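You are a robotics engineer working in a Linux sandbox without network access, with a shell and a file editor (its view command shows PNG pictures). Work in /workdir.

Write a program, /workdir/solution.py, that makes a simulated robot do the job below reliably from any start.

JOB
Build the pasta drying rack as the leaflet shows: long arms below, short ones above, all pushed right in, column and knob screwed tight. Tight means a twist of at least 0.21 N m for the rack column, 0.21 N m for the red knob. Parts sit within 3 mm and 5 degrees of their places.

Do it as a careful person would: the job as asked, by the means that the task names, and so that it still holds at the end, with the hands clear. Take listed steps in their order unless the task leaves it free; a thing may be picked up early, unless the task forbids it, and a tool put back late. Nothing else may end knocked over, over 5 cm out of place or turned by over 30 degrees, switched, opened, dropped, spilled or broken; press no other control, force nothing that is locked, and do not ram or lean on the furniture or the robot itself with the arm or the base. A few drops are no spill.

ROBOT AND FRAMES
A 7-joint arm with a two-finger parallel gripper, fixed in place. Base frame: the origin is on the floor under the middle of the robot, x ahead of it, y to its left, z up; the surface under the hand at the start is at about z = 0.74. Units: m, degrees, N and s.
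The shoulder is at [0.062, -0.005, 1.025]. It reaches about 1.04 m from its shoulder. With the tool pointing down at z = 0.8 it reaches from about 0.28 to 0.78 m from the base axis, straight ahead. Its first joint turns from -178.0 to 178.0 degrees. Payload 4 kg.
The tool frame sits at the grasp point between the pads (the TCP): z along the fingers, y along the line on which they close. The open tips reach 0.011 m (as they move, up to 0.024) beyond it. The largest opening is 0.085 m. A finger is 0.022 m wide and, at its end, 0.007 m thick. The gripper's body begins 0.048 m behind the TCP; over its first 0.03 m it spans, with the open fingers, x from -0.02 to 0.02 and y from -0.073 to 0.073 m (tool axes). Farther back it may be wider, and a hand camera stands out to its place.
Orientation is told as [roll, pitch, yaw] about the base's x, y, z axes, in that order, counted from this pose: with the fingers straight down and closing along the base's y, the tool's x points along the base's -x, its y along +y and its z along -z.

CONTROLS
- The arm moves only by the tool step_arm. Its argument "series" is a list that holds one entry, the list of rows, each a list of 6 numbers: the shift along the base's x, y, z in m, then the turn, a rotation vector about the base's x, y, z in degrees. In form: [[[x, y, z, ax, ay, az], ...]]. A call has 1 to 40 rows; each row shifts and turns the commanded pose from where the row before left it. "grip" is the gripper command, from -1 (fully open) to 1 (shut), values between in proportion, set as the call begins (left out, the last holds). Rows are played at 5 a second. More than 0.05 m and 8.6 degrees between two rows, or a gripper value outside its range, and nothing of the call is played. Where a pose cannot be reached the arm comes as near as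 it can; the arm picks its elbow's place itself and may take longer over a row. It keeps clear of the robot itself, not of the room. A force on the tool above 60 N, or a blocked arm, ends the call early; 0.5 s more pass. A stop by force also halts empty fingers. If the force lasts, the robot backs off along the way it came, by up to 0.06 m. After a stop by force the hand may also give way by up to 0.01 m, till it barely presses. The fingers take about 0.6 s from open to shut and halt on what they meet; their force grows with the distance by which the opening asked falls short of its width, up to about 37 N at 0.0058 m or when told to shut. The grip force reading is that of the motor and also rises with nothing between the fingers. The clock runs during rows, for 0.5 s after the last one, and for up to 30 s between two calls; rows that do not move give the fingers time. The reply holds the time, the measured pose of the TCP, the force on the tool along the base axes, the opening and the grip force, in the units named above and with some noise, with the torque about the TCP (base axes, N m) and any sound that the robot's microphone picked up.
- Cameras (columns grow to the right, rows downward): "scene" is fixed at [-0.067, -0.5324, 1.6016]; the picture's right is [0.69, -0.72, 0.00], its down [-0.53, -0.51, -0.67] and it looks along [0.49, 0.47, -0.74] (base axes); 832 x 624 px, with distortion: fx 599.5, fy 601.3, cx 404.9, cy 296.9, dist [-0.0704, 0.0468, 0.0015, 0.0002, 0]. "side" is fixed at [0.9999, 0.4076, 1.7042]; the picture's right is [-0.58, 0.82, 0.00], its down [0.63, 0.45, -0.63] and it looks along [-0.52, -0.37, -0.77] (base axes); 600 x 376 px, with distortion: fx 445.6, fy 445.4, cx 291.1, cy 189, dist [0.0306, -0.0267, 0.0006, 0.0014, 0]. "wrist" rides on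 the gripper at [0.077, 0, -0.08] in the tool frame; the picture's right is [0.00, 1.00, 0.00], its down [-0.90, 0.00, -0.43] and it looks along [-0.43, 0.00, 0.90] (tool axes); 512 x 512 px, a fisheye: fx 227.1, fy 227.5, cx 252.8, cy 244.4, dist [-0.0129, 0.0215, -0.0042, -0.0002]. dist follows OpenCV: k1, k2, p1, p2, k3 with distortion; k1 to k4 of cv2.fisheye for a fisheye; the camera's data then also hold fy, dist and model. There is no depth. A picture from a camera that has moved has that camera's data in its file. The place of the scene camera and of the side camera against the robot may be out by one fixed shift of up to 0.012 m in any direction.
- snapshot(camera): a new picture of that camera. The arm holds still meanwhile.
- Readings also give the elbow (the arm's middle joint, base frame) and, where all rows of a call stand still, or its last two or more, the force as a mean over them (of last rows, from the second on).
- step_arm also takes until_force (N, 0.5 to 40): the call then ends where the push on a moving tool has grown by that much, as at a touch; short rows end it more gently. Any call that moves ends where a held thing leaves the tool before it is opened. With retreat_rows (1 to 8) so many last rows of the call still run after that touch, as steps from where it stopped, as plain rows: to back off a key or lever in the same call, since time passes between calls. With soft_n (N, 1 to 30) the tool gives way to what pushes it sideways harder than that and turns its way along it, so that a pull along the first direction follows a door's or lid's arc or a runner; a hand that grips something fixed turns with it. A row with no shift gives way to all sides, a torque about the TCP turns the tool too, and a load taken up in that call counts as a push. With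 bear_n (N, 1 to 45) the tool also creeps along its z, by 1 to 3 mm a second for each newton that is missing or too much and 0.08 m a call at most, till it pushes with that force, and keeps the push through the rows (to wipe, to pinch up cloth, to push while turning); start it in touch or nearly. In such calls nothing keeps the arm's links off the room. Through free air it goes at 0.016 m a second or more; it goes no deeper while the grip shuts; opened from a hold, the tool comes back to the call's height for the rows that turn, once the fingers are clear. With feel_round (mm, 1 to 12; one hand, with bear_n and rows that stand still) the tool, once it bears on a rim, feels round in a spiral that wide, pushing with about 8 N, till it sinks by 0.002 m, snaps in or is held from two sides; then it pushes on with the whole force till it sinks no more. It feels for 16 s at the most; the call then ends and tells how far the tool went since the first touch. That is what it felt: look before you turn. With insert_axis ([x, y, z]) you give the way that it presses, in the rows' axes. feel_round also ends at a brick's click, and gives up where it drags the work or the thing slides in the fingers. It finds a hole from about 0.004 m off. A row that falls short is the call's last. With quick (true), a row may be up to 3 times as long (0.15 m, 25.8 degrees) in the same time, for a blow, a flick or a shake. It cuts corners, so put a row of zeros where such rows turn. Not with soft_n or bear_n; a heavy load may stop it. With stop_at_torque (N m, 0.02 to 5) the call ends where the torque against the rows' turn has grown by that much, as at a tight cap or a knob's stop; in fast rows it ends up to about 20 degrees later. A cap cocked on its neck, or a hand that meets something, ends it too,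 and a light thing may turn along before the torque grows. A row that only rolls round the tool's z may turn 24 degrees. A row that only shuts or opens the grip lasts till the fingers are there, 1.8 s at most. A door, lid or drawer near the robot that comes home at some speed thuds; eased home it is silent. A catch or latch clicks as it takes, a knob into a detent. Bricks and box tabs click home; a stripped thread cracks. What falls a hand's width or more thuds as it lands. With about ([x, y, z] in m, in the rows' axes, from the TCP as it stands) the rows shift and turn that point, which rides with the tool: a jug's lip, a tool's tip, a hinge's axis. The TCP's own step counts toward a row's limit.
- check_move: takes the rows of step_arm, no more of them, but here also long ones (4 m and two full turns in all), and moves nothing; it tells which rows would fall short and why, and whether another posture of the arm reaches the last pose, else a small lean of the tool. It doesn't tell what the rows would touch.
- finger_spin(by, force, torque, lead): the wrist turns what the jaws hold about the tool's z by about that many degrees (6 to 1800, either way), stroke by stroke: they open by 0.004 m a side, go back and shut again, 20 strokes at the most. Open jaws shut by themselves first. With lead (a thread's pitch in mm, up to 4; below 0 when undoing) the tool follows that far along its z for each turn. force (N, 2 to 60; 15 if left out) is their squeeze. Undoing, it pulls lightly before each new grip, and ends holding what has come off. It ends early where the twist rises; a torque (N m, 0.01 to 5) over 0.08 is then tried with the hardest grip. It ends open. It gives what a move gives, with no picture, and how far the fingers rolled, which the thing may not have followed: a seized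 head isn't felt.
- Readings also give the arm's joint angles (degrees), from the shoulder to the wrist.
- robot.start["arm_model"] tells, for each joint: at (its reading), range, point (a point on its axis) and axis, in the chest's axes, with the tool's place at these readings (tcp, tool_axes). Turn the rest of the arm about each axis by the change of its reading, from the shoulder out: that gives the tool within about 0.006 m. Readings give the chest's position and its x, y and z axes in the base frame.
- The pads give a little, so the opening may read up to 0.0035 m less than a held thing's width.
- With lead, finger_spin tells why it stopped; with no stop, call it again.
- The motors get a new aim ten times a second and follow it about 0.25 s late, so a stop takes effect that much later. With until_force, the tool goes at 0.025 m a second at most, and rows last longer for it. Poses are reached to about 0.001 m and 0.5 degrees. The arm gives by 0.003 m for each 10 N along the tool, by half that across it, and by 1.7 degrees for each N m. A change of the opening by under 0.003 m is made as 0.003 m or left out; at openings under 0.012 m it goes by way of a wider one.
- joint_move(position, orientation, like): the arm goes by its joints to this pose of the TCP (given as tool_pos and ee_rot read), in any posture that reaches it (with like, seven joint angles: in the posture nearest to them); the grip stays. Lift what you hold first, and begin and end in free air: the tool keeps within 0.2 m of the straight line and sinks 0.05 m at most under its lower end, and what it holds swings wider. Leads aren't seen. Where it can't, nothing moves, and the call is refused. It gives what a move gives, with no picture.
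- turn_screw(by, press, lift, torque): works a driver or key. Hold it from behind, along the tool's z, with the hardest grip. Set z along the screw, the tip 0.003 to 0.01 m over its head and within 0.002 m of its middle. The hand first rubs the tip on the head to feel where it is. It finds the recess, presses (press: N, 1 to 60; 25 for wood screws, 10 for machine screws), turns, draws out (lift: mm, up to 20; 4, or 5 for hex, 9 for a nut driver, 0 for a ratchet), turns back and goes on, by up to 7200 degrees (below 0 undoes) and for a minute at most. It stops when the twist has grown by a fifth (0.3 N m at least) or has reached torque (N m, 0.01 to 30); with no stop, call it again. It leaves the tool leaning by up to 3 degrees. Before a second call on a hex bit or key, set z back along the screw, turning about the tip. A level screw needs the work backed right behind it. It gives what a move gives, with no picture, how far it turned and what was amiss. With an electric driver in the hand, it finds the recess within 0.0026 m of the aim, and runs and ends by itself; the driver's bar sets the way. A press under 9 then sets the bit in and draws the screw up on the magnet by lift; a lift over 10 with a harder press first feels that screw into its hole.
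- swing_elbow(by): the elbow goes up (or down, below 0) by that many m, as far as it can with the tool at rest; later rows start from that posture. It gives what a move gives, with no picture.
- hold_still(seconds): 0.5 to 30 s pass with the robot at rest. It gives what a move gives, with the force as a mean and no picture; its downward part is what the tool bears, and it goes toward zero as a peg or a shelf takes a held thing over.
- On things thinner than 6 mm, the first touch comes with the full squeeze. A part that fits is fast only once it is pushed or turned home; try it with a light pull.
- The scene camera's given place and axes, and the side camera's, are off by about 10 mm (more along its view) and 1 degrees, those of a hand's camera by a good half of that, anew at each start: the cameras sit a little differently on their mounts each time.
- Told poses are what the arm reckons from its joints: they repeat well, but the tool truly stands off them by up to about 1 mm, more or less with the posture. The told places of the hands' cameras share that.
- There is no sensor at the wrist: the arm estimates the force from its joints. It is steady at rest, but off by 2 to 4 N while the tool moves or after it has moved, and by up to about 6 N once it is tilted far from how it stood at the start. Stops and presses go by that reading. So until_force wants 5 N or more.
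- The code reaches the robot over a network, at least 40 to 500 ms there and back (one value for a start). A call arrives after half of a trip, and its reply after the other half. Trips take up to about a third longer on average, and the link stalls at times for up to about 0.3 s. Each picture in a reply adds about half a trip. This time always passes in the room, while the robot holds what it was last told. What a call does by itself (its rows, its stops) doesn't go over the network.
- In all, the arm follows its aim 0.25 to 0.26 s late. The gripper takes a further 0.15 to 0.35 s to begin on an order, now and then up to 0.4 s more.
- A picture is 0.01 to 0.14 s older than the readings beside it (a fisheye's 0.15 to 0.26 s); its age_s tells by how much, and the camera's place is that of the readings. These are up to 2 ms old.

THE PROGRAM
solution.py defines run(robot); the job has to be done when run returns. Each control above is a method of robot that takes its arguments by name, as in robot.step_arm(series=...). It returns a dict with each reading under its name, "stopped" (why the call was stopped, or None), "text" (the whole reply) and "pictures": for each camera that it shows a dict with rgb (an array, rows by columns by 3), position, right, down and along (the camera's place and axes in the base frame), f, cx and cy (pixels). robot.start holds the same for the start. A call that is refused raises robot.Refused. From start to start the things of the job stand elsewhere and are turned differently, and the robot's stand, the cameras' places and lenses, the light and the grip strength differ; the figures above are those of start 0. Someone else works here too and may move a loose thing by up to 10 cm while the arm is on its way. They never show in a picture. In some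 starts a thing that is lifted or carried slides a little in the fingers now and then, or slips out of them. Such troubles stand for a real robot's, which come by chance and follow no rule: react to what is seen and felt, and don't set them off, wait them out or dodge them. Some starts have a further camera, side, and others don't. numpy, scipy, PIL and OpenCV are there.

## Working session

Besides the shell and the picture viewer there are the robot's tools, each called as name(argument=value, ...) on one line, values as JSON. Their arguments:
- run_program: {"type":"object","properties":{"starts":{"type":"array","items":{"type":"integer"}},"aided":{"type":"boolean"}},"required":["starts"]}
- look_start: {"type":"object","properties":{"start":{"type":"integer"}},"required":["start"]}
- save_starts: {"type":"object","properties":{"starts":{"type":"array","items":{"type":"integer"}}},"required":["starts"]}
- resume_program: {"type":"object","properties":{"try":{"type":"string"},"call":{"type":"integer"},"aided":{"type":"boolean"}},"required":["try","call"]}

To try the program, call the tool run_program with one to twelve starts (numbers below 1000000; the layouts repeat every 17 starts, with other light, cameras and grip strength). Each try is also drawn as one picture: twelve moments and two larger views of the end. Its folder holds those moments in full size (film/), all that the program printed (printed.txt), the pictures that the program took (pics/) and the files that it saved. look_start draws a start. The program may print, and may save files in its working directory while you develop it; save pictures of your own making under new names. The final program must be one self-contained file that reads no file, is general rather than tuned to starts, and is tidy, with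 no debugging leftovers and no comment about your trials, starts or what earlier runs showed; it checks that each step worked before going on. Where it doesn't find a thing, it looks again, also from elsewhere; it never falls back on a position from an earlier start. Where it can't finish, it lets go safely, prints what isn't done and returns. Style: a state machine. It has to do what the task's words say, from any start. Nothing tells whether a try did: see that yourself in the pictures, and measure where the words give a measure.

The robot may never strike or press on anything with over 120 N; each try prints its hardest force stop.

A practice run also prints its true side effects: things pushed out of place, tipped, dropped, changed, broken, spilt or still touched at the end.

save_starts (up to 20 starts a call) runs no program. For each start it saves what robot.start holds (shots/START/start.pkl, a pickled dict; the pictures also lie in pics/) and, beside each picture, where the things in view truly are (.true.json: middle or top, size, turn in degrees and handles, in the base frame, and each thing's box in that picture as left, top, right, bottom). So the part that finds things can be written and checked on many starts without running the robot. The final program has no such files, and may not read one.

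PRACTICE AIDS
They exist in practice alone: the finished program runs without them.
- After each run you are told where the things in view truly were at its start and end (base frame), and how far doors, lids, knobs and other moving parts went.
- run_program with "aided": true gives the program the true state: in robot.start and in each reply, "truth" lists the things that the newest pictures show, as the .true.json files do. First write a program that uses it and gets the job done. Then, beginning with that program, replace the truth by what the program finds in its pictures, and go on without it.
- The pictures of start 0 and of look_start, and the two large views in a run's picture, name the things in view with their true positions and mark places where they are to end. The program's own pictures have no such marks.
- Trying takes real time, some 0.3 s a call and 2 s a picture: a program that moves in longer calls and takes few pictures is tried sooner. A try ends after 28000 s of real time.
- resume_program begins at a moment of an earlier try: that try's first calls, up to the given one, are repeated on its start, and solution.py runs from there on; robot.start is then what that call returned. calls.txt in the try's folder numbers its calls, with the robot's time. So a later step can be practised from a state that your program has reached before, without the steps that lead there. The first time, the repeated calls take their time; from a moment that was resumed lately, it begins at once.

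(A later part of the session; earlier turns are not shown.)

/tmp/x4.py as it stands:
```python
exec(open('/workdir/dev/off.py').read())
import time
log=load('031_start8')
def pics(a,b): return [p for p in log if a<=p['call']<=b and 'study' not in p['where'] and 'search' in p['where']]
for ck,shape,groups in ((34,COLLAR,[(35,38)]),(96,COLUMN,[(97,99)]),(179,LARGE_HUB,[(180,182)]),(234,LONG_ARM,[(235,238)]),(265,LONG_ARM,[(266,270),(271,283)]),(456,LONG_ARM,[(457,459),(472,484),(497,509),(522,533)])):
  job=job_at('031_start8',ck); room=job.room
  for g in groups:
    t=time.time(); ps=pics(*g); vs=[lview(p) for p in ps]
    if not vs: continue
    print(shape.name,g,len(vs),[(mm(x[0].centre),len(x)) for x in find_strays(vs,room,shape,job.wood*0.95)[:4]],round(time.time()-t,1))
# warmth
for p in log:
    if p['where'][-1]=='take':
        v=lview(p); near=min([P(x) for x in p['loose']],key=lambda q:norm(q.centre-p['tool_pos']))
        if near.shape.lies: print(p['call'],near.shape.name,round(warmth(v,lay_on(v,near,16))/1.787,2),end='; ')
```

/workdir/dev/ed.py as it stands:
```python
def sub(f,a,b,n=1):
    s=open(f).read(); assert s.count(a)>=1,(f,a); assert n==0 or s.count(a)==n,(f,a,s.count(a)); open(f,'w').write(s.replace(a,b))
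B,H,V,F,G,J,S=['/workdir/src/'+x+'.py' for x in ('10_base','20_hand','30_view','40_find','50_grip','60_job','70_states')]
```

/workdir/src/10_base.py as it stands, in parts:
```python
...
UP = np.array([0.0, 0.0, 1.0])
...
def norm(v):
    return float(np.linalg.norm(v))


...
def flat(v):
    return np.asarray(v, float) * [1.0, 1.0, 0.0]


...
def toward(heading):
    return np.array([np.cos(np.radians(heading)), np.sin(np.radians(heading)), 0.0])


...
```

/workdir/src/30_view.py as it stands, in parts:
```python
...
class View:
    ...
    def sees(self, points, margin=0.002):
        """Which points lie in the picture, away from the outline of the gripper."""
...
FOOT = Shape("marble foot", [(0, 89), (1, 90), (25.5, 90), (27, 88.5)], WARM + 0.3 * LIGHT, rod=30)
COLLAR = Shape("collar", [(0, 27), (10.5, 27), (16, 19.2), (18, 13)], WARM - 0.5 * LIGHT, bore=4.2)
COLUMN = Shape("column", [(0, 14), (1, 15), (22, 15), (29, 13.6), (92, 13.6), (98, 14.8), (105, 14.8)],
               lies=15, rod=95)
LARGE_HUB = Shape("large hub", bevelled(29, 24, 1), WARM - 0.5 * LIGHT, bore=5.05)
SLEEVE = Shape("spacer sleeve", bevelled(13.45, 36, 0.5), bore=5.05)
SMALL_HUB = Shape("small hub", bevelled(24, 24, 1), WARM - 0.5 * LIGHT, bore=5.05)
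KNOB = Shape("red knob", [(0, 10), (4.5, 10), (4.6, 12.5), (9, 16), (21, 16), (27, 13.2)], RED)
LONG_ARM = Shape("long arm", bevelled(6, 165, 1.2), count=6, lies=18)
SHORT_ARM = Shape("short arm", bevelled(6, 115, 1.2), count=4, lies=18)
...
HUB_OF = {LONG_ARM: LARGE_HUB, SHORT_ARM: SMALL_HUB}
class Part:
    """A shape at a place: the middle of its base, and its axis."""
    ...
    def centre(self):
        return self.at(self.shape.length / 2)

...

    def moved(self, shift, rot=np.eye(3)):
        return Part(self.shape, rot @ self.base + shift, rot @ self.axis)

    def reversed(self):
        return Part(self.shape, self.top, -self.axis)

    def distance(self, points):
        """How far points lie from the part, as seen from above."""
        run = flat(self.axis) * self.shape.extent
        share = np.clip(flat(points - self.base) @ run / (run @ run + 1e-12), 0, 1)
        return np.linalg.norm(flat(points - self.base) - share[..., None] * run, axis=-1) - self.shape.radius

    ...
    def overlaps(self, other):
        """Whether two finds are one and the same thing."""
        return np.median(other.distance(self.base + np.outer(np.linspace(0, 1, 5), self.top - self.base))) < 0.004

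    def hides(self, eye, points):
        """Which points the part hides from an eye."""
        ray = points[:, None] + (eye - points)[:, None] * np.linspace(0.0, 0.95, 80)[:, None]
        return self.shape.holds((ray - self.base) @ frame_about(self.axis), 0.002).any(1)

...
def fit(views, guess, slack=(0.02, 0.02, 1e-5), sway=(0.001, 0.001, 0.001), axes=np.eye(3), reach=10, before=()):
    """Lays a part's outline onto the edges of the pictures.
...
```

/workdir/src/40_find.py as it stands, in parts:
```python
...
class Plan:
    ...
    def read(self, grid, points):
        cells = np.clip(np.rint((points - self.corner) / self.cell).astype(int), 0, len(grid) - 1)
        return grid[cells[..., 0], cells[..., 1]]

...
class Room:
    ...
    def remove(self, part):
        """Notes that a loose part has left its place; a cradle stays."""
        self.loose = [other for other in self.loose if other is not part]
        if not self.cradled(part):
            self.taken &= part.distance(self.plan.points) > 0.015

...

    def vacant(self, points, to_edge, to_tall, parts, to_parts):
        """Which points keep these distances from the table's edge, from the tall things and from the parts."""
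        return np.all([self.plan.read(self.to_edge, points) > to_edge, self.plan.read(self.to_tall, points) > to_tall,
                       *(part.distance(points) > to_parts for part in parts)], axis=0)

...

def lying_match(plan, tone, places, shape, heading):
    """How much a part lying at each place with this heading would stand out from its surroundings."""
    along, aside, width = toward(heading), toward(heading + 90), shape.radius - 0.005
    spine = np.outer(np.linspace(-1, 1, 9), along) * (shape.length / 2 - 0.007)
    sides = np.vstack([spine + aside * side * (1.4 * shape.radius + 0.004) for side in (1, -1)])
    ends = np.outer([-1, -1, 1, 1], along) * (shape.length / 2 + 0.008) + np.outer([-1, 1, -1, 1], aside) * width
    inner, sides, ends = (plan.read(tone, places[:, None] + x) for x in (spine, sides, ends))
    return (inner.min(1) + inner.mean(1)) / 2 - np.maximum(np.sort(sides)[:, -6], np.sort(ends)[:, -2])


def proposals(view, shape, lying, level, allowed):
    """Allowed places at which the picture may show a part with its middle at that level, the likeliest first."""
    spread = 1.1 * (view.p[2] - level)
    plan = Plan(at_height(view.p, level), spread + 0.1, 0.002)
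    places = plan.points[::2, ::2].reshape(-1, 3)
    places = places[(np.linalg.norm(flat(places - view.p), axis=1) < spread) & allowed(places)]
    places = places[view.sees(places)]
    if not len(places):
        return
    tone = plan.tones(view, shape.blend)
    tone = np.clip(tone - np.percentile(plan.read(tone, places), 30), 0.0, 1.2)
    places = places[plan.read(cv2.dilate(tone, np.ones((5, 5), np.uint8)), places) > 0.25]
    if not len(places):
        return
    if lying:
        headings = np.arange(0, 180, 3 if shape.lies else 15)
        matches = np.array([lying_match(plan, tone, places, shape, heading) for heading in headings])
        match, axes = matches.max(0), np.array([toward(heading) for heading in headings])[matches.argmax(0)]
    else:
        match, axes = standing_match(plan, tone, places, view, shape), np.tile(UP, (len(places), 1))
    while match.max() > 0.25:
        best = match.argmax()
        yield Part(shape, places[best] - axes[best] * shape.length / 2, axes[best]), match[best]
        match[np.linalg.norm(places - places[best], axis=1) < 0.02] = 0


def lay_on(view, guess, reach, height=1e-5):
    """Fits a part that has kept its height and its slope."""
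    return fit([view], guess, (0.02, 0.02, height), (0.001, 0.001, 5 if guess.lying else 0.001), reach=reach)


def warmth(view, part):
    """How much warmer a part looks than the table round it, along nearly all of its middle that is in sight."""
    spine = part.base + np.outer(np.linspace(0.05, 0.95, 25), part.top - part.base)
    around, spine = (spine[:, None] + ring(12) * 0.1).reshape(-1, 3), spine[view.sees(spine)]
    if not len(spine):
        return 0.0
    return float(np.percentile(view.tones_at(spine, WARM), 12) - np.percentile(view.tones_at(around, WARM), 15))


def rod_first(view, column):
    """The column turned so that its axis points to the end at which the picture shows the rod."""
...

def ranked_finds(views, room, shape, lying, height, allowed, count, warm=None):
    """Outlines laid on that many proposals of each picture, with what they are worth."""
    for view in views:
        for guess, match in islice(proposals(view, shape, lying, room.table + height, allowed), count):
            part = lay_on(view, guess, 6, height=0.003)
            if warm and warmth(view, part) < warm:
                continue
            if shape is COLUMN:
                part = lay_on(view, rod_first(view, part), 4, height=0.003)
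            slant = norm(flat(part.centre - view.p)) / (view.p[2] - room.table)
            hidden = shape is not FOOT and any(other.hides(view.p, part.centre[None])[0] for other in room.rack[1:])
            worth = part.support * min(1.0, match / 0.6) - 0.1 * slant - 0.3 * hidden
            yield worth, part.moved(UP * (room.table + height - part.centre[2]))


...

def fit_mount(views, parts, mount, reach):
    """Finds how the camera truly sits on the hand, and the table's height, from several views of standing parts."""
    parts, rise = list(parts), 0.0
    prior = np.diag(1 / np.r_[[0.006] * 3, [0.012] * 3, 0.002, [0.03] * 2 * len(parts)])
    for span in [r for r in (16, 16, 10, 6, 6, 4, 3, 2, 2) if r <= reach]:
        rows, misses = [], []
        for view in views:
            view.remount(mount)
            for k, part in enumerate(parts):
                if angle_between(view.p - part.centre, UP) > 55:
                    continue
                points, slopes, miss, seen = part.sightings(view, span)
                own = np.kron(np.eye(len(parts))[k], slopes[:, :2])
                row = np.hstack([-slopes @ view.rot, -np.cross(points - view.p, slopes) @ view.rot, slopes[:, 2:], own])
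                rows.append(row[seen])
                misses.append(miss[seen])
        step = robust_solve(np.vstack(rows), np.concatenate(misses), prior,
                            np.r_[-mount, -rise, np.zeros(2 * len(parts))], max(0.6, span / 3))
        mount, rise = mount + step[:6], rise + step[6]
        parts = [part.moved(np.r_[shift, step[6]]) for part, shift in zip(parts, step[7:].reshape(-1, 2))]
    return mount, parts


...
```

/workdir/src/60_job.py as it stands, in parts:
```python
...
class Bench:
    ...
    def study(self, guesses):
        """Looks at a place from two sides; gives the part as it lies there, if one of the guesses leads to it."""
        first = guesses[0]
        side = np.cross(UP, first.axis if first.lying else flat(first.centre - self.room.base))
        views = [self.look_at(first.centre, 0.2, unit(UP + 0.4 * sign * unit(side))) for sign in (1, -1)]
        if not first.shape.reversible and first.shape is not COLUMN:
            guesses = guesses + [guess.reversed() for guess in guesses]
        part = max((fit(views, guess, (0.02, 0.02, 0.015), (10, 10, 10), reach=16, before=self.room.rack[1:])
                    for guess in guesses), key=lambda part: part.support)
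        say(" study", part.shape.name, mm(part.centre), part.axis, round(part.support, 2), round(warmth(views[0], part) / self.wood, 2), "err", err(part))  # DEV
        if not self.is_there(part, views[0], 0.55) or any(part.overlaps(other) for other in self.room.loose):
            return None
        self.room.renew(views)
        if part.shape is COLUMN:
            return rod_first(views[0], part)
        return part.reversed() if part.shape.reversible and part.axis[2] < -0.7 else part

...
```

View /tmp/a.png

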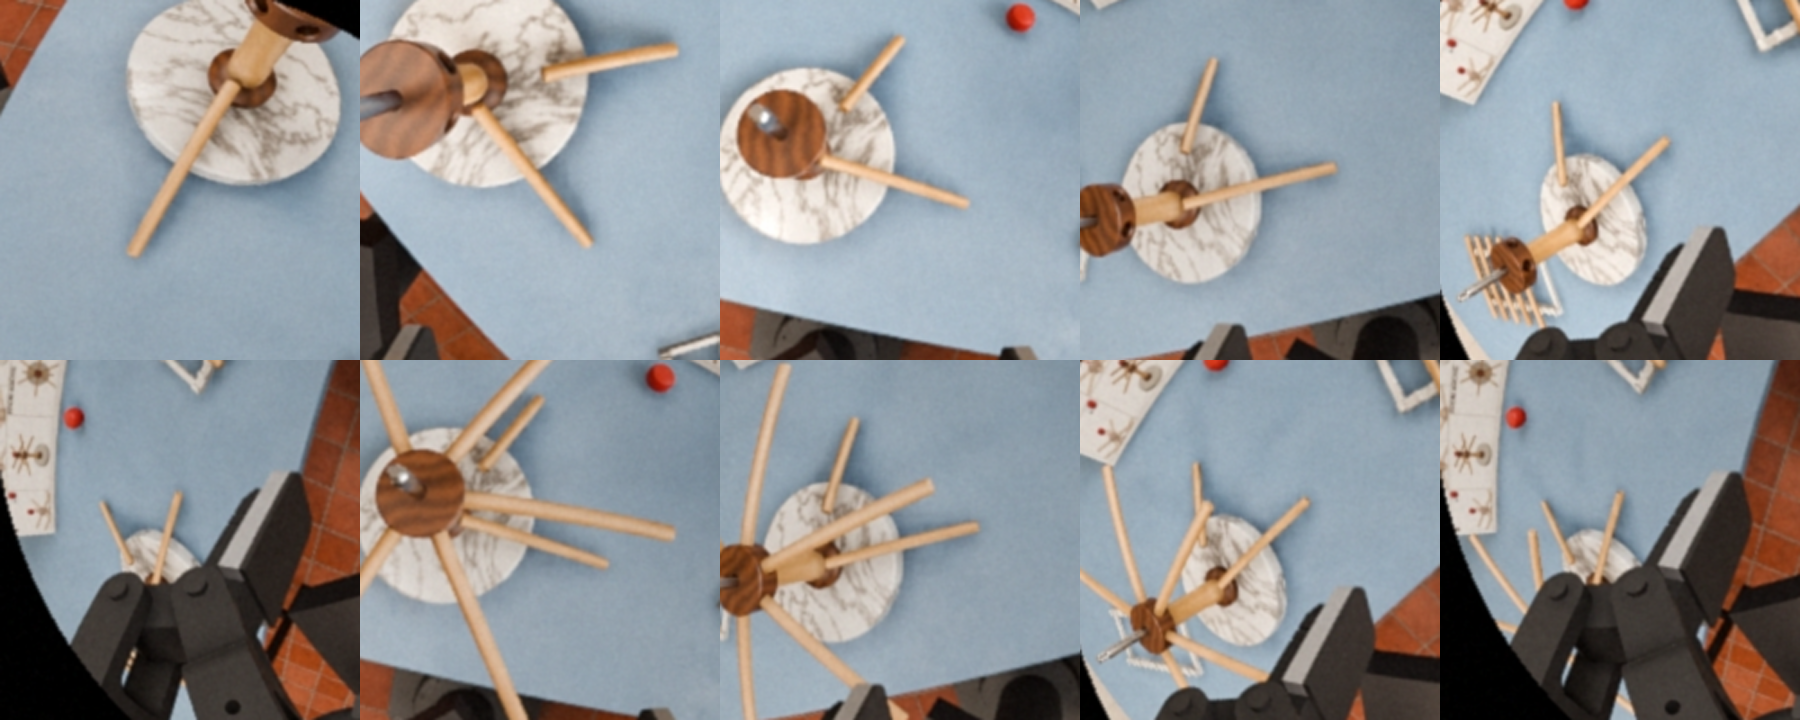

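```bash
cd /workdir && python3 - <<'E'
exec(open('/workdir/dev/ed.py').read())
s=open(F).read(); a=s.index('def ranked_finds'); b=s.index('def fit_mount')
s=s[:a]+'''def worth_of(part, match, view, room):
    """How far a find can be trusted: by its outline, its contrast, and how freely the camera saw it."""
    slant = norm(flat(part.centre - view.p)) / (view.p[2] - room.table)
    hidden = any(other.hides(view.p, part.centre[None])[0] for other in room.rack[1:] if part.shape is not FOOT)
    return part.support * min(1.0, match / 0.6) - 0.1 * slant - 0.3 * hidden


def laid_out(views, room, shape, taken):
    """The likely places of a part that stands or lies in the way in which it is laid out, with their worth."""
    level = room.table + (shape.lies or shape.length / 2)
    for view in views:
        guesses = proposals(view, shape, bool(shape.lies), level, lambda places: room.vacant(places, taken, 0.0))
        for guess, match in islice(guesses, shape.count + 3):
            part = lay_on(view, guess, 6, height=0.003)
            if shape is COLUMN:
                part = lay_on(view, rod_first(view, part), 4, height=0.003)
            yield worth_of(part, match, view, room), part.moved(UP * (level - part.centre[2]))


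def find_parts(views, room, wanted):
    """The parts that the pictures show as they are laid out; wanted lists a shape once for each part of it."""
    found, wanted = [], list(wanted)
    for kinds in ([FOOT], [LONG_ARM], [SHORT_ARM], [COLUMN], [KNOB], [COLLAR, LARGE_HUB, SMALL_HUB], [SLEEVE]):
        ranked = [entry for shape in kinds if shape in wanted for entry in laid_out(views, room, shape, found)]
        for worth, part in sorted(ranked, key=lambda entry: -entry[0]):
            if worth > 0.3 and part.shape in wanted and all(other.distance(part.centre) > 0.006 for other in found):
                found.append(part)
                wanted.remove(part.shape)
    return found


def strayed(view, room, shape, wood):
    """The likely poses of a part that has come to rest in any way, also on or against the foot, with their worth."""
    taken = [part for part in room.loose if not (part.lying and shape in HUB_OF)] + room.rack[1:3]

    def on_table(places):
        return room.vacant(places, taken, 0.02)

    def on_foot(places):
        return on_table(places) & (room.rack[0].distance(places) < shape.length / 2)
    rests = [(True, shape.radius)] + ([] if shape.lies else [(False, shape.length / 2)])
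    rests = [(*rest, on_table) for rest in rests] + [(lying, height + FOOT.length, on_foot) for lying, height in rests]
    for lying, height, allowed in rests + [(True, shape.lies, on_table)] * (shape in HUB_OF):
        guesses = proposals(view, shape, lying, room.table + height, allowed, 0.1 if shape.lies else 0.0)
        for guess, match in islice(guesses, shape.count + 8):
            if not shape.lies:
                part = lay_on(view, guess, 6, height=0.003)
            else:
                guess = rod_first(view, lay_on(view, guess, 6)) if shape is COLUMN else guess
                part = fit([view], guess, (0.02, 0.02, 0.005), (8, 8, 5), before=room.rack[1:])
            if not shape.lies or warmth(view, part) > 0.6 * wood:
                yield worth_of(part, match, view, room), part


def find_strays(views, room, shape, wood):
    """Places where a part may have come to rest, the likeliest first, each with its possible poses."""
    ranked, places = [entry for view in views for entry in strayed(view, room, shape, wood)], []
    for worth, part in sorted(ranked, key=lambda entry: -entry[0]):
        if worth > 0.1 and not any(part.overlaps(other) for other in room.loose):
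            same = [poses for poses in places if norm(flat(poses[0].centre - part.centre)) < 0.025]
            same[0].append(part) if same else places.append([part])
    return places


'''+s[b:]
open(F,'w').write(s)
sub(F,'''    def vacant(self, points, to_edge, to_tall, parts, to_parts):
        """Which points keep these distances from the table's edge, from the tall things and from the parts."""
        return np.all([self.plan.read(self.to_edge, points) > to_edge, self.plan.read(self.to_tall, points) > to_tall,
                       *(part.distance(points) > to_parts for part in parts)], axis=0)''','''    def vacant(self, points, parts, nearer):
        """Which points keep clear of the parts, and of the table's edge and the tall things but for so much."""
        return np.all([self.plan.read(self.to_edge - 0.03, points) > -nearer,
                       self.plan.read(self.to_tall, points) > -nearer,
                       *(part.distance(points) > 0.006 for part in parts)], axis=0)''')
sub(F,'''def lying_match(plan, tone, places, shape, heading):
    """How much a part lying at each place with this heading would stand out from its surroundings."""''','''def lying_match(plan, tone, places, shape, heading, stretch):
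    """How much a part lying at each place with this heading would stand out; it may look longer or shorter."""''')
sub(F,'along) * (shape.length / 2 - 0.007)','along) * (shape.length * (0.5 - stretch) - 0.007)')
sub(F,'''    ends = np.outer([-1, -1, 1, 1], along) * (shape.length / 2 + 0.008) + np.outer([-1, 1, -1, 1], aside) * width
''','''    ends = (np.outer([-1, -1, 1, 1], along) * (shape.length * (0.5 + stretch) + 0.008)
            + np.outer([-1, 1, -1, 1], aside) * width)
''')
sub(F,'def proposals(view, shape, lying, level, allowed):','def proposals(view, shape, lying, level, allowed, stretch=0.0):')
sub(F,'lying_match(plan, tone, places, shape, heading) for','lying_match(plan, tone, places, shape, heading, stretch) for')
E
sed -i 's/^# warmth/for g in [(472,484),(497,509)]:\n    print([(mm(x[0].centre),x[0].axis,len(x)) for x in find_strays([lview(p) for p in pics(*g)],room,SHORT_ARM,job.wood*0.95)[:4]])\nsys.exit()/' /tmp/x4.py; sed -i 's/(mm(x\[0\].centre),len(x))/(mm(x[0].centre),round(x[0].axis[2],2),round(x[0].support,2),len(x))/' /tmp/x4.py; python3 /tmp/x4.py
```

```text
collar (35, 38) 1 [([287.4, 358.2, 776.4], np.float64(1.0), 0.98, 8), ([534.3, 409.6, 767.8], np.float64(0.0), 0.43, 1), ([492.6, 605.1, 768.2], np.float64(0.0), 0.4, 1), ([460.6, 645.6, 768.2], np.float64(-0.0), 0.37, 1)] 2.7
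column (97, 99) 1 [([661.8, 227.8, 752.9], np.float64(0.01), 0.96, 2)] 2.2
large hub (180, 182) 1 [([583.0, 350.0, 769.2], np.float64(0.0), 0.96, 4), ([541.1, 52.3, 769.4], np.float64(-0.0), 0.42, 2), ([299.8, 384.4, 796.6], np.float64(-0.0), 0.31, 2), ([278.2, 367.3, 797.0], np.float64(-0.0), 0.28, 1)] 1.9
long arm (235, 238) 1 [([314.6, 341.7, 772.6], np.float64(0.02), 0.68, 1)] 3.1
long arm (266, 270) 1 [] 2.4
long arm (271, 283) 5 [([107.5, 699.1, 747.1], np.float64(-0.03), 0.85, 3), ([313.9, 345.3, 773.5], np.float64(0.03), 0.74, 1), ([296.1, 364.1, 758.2], np.float64(0.03), 0.76, 1)] 14.1
long arm (457, 459) 1 [] 4.4
long arm (472, 484) 5 [([440.2, 488.7, 746.6], np.float64(0.02), 1.0, 3), ([310.4, 349.4, 758.0], np.float64(0.04), 0.79, 3), ([416.0, 475.8, 773.8], np.float64(0.03), 0.96, 1), ([304.9, 642.4, 746.8], np.float64(-0.01), 0.64, 1)] 14.1
long arm (497, 509) 5 [([530.1, 120.8, 745.6], np.float64(-0.01), 0.71, 4), ([569.6, 39.3, 746.3], np.float64(-0.02), 0.67, 3), ([557.7, 98.3, 745.3], np.float64(-0.1), 0.84, 1), ([552.9, 72.7, 746.8], np.float64(-0.03), 0.7, 1)] 18.3
long arm (522, 533) 5 [([77.0, 596.8, 747.2], np.float64(-0.02), 0.9, 1), ([70.6, 635.3, 748.0], np.float64(0.02), 0.9, 1), ([525.5, 115.9, 746.1], np.float64(-0.05), 0.87, 4), ([314.9, 329.0, 758.6], np.float64(-0.01), 0.6, 2)] 13.8
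[([553.5, 128.9, 746.5], array([0.863, 0.504, 0.   ]), 16), ([590.3, 59.7, 746.4], array([ 0.876,  0.482, -0.01 ]), 16), ([572.0, 94.3, 746.5], array([ 0.876,  0.483, -0.014]), 16), ([455.6, 492.6, 758.9], array([0.961, 0.272, 0.043]), 3)]
[([550.7, 125.0, 756.6], array([ 0.867,  0.497, -0.035]), 14), ([570.4, 97.7, 746.3], array([ 0.876,  0.483, -0.018]), 16), ([587.0, 57.1, 756.8], array([ 0.87 ,  0.492, -0.027]), 16), ([389.8, 495.2, 758.6], array([ 0.938,  0.337, -0.08 ]), 5)]
```

```bash
cd /workdir && python3 - <<'E'
exec(open('/workdir/dev/ed.py').read())
s=open(F).read(); a=s.index('def lying_match'); b=s.index('def proposals')
s=s[:a]+'''def lying_match(plan, tone, places, shape, heading, leaning):
    """How much a part lying at each place with this heading would stand out from its surroundings.

    One that may be leaning looks longer or shorter, and one of its ends may touch something.
    """
    along, aside, width = toward(heading), toward(heading + 90), shape.radius - 0.005
    spine = np.outer(np.linspace(-1, 1, 9), along) * (shape.length / 2 - 0.007)
    sides = np.vstack([spine + aside * side * (1.4 * shape.radius + 0.004) for side in (1, -1)])
    ends = (np.outer([-1, -1, 1, 1], along) * (shape.length * (0.6 if leaning else 0.5) + 0.008)
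            + np.outer([-1, 1, -1, 1], aside) * width)
    inner, sides, ends = (plan.read(tone, places[:, None] + x) for x in (spine, sides, ends))
    least, ends = (inner[:, 1:-1].min(1), np.sort(ends)[:, 1]) if leaning else (inner.min(1), np.sort(ends)[:, 2])
    return (least + inner.mean(1)) / 2 - np.maximum(np.sort(sides)[:, -6], ends)


'''+s[b:]
open(F,'w').write(s)
sub(F,'allowed, stretch=0.0):','allowed, leaning=False):')
sub(F,'shape, heading, stretch) for','shape, heading, leaning) for')
sub(F,'allowed, 0.1 if shape.lies else 0.0)','allowed, leaning=bool(shape.lies))')
sub(F,'''    hidden = any(other.hides(view.p, part.centre[None])[0] for other in room.rack[1:] if part.shape is not FOOT)
    return part.support * min(1.0, match / 0.6) - 0.1 * slant - 0.3 * hidden''','''    spine = part.spine(9)
    hidden = ~view.sees(spine)
    for other in room.rack[1:] if part.shape is not FOOT else []:
        hidden |= other.hides(view.p, spine)
    return part.support * min(1.0, match / 0.6) * (1 - hidden.mean()) - 0.1 * slant''')
sub(V,'''    def moved(self, shift''','''    def spine(self, count):
        """Points along the axis, nearly from end to end."""
        return self.base + np.outer(np.linspace(0.05, 0.95, count), self.top - self.base)

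    def moved(self, shift''')
sub(V,'other.distance(self.base + np.outer(np.linspace(0, 1, 5), self.top - self.base))','other.distance(self.spine(5))')
sub(F,'''    spine = part.base + np.outer(np.linspace(0.05, 0.95, 25), part.top - part.base)
''','''    spine = part.spine(25)
''')
sub(F,'(8, 8, 5), before=','(8, 8, 5), reach=16, before=')
E
python3 /tmp/x4.py | sed 's/np.float64//g'
```

```text
collar (35, 38) 1 [([287.4, 358.2, 776.4], (1.0), 0.98, 8), ([534.3, 409.6, 767.8], (0.0), 0.43, 1), ([492.6, 605.1, 768.2], (0.0), 0.4, 1), ([460.6, 645.6, 768.2], (-0.0), 0.37, 1)] 1.5
column (97, 99) 1 [([661.8, 227.8, 752.9], (0.01), 0.96, 3)] 1.5
large hub (180, 182) 1 [([583.0, 350.0, 769.2], (0.0), 0.96, 4), ([541.1, 52.3, 769.4], (-0.0), 0.42, 2), ([299.8, 384.4, 796.6], (-0.0), 0.31, 2), ([278.2, 367.3, 797.0], (-0.0), 0.28, 1)] 1.4
long arm (235, 238) 1 [([330.1, 325.1, 744.5], (0.04), 0.87, 9), ([305.5, 351.3, 773.1], (0.02), 0.67, 1)] 4.0
long arm (266, 270) 1 [([324.8, 320.3, 745.4], (0.02), 0.79, 5), ([310.9, 345.0, 774.0], (-0.0), 0.7, 1)] 4.6
long arm (271, 283) 5 [([107.5, 699.1, 747.1], (-0.03), 0.85, 3), ([329.1, 328.5, 745.8], (0.01), 0.83, 11)] 15.5
long arm (457, 459) 1 [] 4.8
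long arm (472, 484) 5 [([330.4, 327.8, 746.4], (0.01), 0.81, 18), ([346.4, 308.5, 758.7], (0.05), 0.64, 1), ([311.9, 347.8, 773.2], (0.03), 0.7, 2), ([343.2, 439.5, 746.5], (-0.02), 0.59, 2)] 19.9
long arm (497, 509) 5 [([534.4, 105.8, 746.2], (0.02), 0.8, 6), ([569.6, 39.3, 746.3], (-0.02), 0.66, 4), ([552.8, 72.7, 746.8], (-0.03), 0.7, 2)] 18.0
long arm (522, 533) 5 [([76.7, 609.6, 759.7], (-0.01), 0.93, 2), ([70.6, 635.4, 747.9], (0.01), 0.89, 1), ([525.5, 115.9, 746.1], (-0.01), 0.87, 4)] 17.2
[([553.5, 128.8, 746.8], array([ 0.862,  0.507, -0.006]), 16), ([590.3, 59.7, 746.5], array([ 0.876,  0.482, -0.01 ]), 12), ([572.1, 94.5, 746.3], array([ 0.872,  0.489, -0.014]), 16), ([345.3, 316.2, 747.1], array([-0.63 ,  0.77 ,  0.102]), 23)]
[([550.6, 125.0, 756.5], array([ 0.867,  0.498, -0.026]), 12), ([570.3, 97.6, 746.6], array([ 0.875,  0.484, -0.02 ]), 16), ([587.0, 57.1, 756.8], array([ 0.87 ,  0.492, -0.029]), 16), ([382.0, 432.8, 746.7], array([0.892, 0.451, 0.015]), 12)]
```

```bash
cd /workdir && python3 - <<'E'
exec(open('/workdir/dev/ed.py').read())
sub(J,'''        if not first.shape.reversible and first.shape is not COLUMN:
            guesses = guesses + [guess.reversed() for guess in guesses]
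''','''        if first.shape.lies:
            guesses = guesses[:5] + [Part(end.shape, end.base, end.axis + UP * 0.3) for end in (first, first.reversed())]
        elif not first.shape.reversible:
            guesses = guesses[:5] + [guess.reversed() for guess in guesses[:5]]
''')
E
cat /tmp/rooms.py; cat dev/dry.py | head -70
```

```text
exec(open('/workdir/dev/off.py').read())
import time
ims=[]
for s in range(17,34):
    t0=time.time()
    log=survey_log(s); mount,table=pickle.load(open('/tmp/mount%d.pkl'%s,'rb'))
    views=[mkview(p,mount) for p in log[:5]]
    start=pickle.load(open('/workdir/shots/%d/start.pkl'%(s-17),'rb'))
    room=Room(Kinematics(start).base); room.table=table; room.chart(views)
    parts=find_parts(views,room,[x for sh in SHAPES for x in [sh]*sh.count])
    arms=[p for p in parts if p.shape in HUB_OF]
    w=[warmth(min(views,key=lambda v:norm(v.p-a.centre)),a) for a in arms]
    tp=tparts([t for p in log[:5] for t in p['truth']])
    e=[min([norm(flat(p.centre-t.centre)) for t in tp if t.shape is p.shape]) for p in parts if p.shape not in (KNOB,COLUMN)]
    print(s,len(parts),'maxerr',mm(max(e)),'wood',np.round([min(w),np.median(w),max(w)],2),'edge',mm(min(room.plan.read(room.to_edge,p.centre) for p in parts)),'tall',mm(min(room.plan.read(room.to_tall,p.centre) for p in parts)),round(time.time()-t0,1),flush=True)
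    pickle.dump((table,room.to_tall,room.to_wall,room.to_edge,room.taken,[(SHAPES.index(p.shape),p.base,p.axis) for p in parts]),open('/tmp/room%d.pkl'%s,'wb'))
    im=np.zeros(room.taken.shape+(3,),'uint8'); im[room.to_edge>0]=(60,90,140); im[room.taken]=(200,200,200); im[room.to_tall<0]=(200,80,60); im[room.to_wall<=-0.035]=(120,40,30)
    for p in parts: im[p.distance(room.plan.points)<0]=(0,200,0)
    ims.append(im[::-1,::-1][20:220,20:320])
sheet(ims,4)
exec(open('/workdir/dev/off.py').read())
import time
VERB=False
def say(*a):
    if VERB or a[0] in ('TROUBLE','   route','   fell short'): NOTES.append(' '.join(str(x) for x in a))
def ckpt(job,label=''):
    if label.startswith('STATE'): STATES.append(label.split()[1])
def err(p): return None
def true_yaw(s): return 0.0
def fit(views,guess,*a,**k):
    p=guess.moved(0.0); p.support=1.0; return p
def warmth(v,p): return 1.0
def socket_match(view,hub,az): return 1-0.001*np.abs(az-np.mean(az))
def turn_of_arms(*a): return 0.0
Hand.look=lambda self: (self.robot.count('look'), types.SimpleNamespace(p=self.p+self.rot@CAMERA_AT))[1]
class Fake:
    class Refused(Exception): pass
    def __init__(s,start):
        s.start=start; s.arm=Kinematics(start); s.p=np.array(start['tool_pos']); s.rot=Rotation.from_euler('xyz',start['ee_rot'],degrees=True).as_matrix()@TOOL_DOWN
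        s.open=0.085; s.n=Counter(); s.worst=(99,); s.gap=(9,); s.job=None; s.tq=0
    def count(s,k): s.n[k]+=1
    def reply(s,**k):
        return dict({'tool_pos':s.p.tolist(),'ee_rot':Rotation.from_matrix(s.rot@TOOL_DOWN).as_euler('xyz',degrees=True).tolist(),'wrist_force':[0,0,0],'torque':[0,0,s.tq],'opening':s.open,'joint angles':s.arm.posture(s.p,s.rot).tolist(),'stopped':None,'text':'chest axes'},**k)
    def step_arm(s,series,grip=None,**o):
        s.count('calls'); h=s.job.hand
        assert 1<=len(series[0])<=40
        qs=[]
        for row in np.array(series[0]):
            assert norm(row[:3])<=0.05 and norm(row[3:])<=8.6,row
            s.p=s.p+row[:3]; s.rot=turn(row[3:])@s.rot; s.count('rows'); qs.append(s.arm.posture(s.p,s.rot))
        where=(STATES[-1],len(h.room.rack))
        s.worst=min(s.worst,(round(min(s.arm.leeway(q) for q in qs)),)+where)
        g=h.gaps(qs,False)[:,:10]; s.gap=min(s.gap,(round(g.min(),3),int(g.min(0).argmin()))+where)
        if grip is not None:
            s.open=(1-grip)/2*0.085; s.tq=0
            if grip==1: s.open=s.want; s.tq=0.4
        return s.reply()
    def swing_elbow(s,by): return s.reply()
    def finger_spin(s,by,**k): return s.reply(**{'fingers rolled':by,'stopped':'tight' if 'torque' in k else None})
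def setup(s):
    global NOTES,STATES
    NOTES,STATES=[],['init']
    start=pickle.load(open('/workdir/shots/%d/start.pkl'%(s-17),'rb'))
    r=Fake(start); job=Job(r); r.job=job; room=job.room
    room.table,room.to_tall,room.to_wall,room.to_edge,room.taken,parts=pickle.load(open('/tmp/room%d.pkl'%s,'rb'))
    parts=[P(t) for t in parts]; room.rack,room.loose=parts[:1],parts[1:]; job.wood=1.0
    take=job.take
    def take2(part,grip):
        r.want=grip.span(part); GR.append((part.shape.name[:7],grip.heading,grip.lean,grip.roll)); take(part,grip)
    job.take=take2
    return r,job
if __name__=='__main__':
    for s in map(int,sys.argv[1:]):
        GR=[]; t0=time.time(); r,job=setup(s)
        job.look_over_table(); job.run(job.fetch)
        print(s,dict(r.n),'leeway',r.worst,'gap',r.gap,'relays',STATES.count('relay'),'cpu',round(time.time()-t0),NOTES,flush=True)
```

```bash
cd /workdir && ls && wc -l src/*.py && cat dev/mk.sh && cat /tmp/rooms.py
```

```text
__pycache__
dev
pics
runs
shots
solution.py
src
start0
  160 src/10_base.py
  193 src/20_hand.py
  264 src/30_view.py
  288 src/40_find.py
   82 src/50_grip.py
  201 src/60_job.py
  509 src/70_states.py
 1697 total
cd /workdir; cat src/[1-7]*.py dev/tools2.py > solution.py; echo "$1" >> solution.py; [ -n "$2" ] && cat $2 >> solution.py; python3 -m py_compile solution.py; date
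exec(open('/workdir/dev/off.py').read())
import time
ims=[]
for s in range(17,34):
    t0=time.time()
    log=survey_log(s); mount,table=pickle.load(open('/tmp/mount%d.pkl'%s,'rb'))
    views=[mkview(p,mount) for p in log[:5]]
    start=pickle.load(open('/workdir/shots/%d/start.pkl'%(s-17),'rb'))
    room=Room(Kinematics(start).base); room.table=table; room.chart(views)
    parts=find_parts(views,room,[x for sh in SHAPES for x in [sh]*sh.count])
    arms=[p for p in parts if p.shape in HUB_OF]
    w=[warmth(min(views,key=lambda v:norm(v.p-a.centre)),a) for a in arms]
    tp=tparts([t for p in log[:5] for t in p['truth']])
    e=[min([norm(flat(p.centre-t.centre)) for t in tp if t.shape is p.shape]) for p in parts if p.shape not in (KNOB,COLUMN)]
    print(s,len(parts),'maxerr',mm(max(e)),'wood',np.round([min(w),np.median(w),max(w)],2),'edge',mm(min(room.plan.read(room.to_edge,p.centre) for p in parts)),'tall',mm(min(room.plan.read(room.to_tall,p.centre) for p in parts)),round(time.time()-t0,1),flush=True)
    pickle.dump((table,room.to_tall,room.to_wall,room.to_edge,room.taken,[(SHAPES.index(p.shape),p.base,p.axis) for p in parts]),open('/tmp/room%d.pkl'%s,'wb'))
    im=np.zeros(room.taken.shape+(3,),'uint8'); im[room.to_edge>0]=(60,90,140); im[room.taken]=(200,200,200); im[room.to_tall<0]=(200,80,60); im[room.to_wall<=-0.035]=(120,40,30)
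    for p in parts: im[p.distance(room.plan.points)<0]=(0,200,0)
    ims.append(im[::-1,::-1][20:220,20:320])
sheet(ims,4)
```

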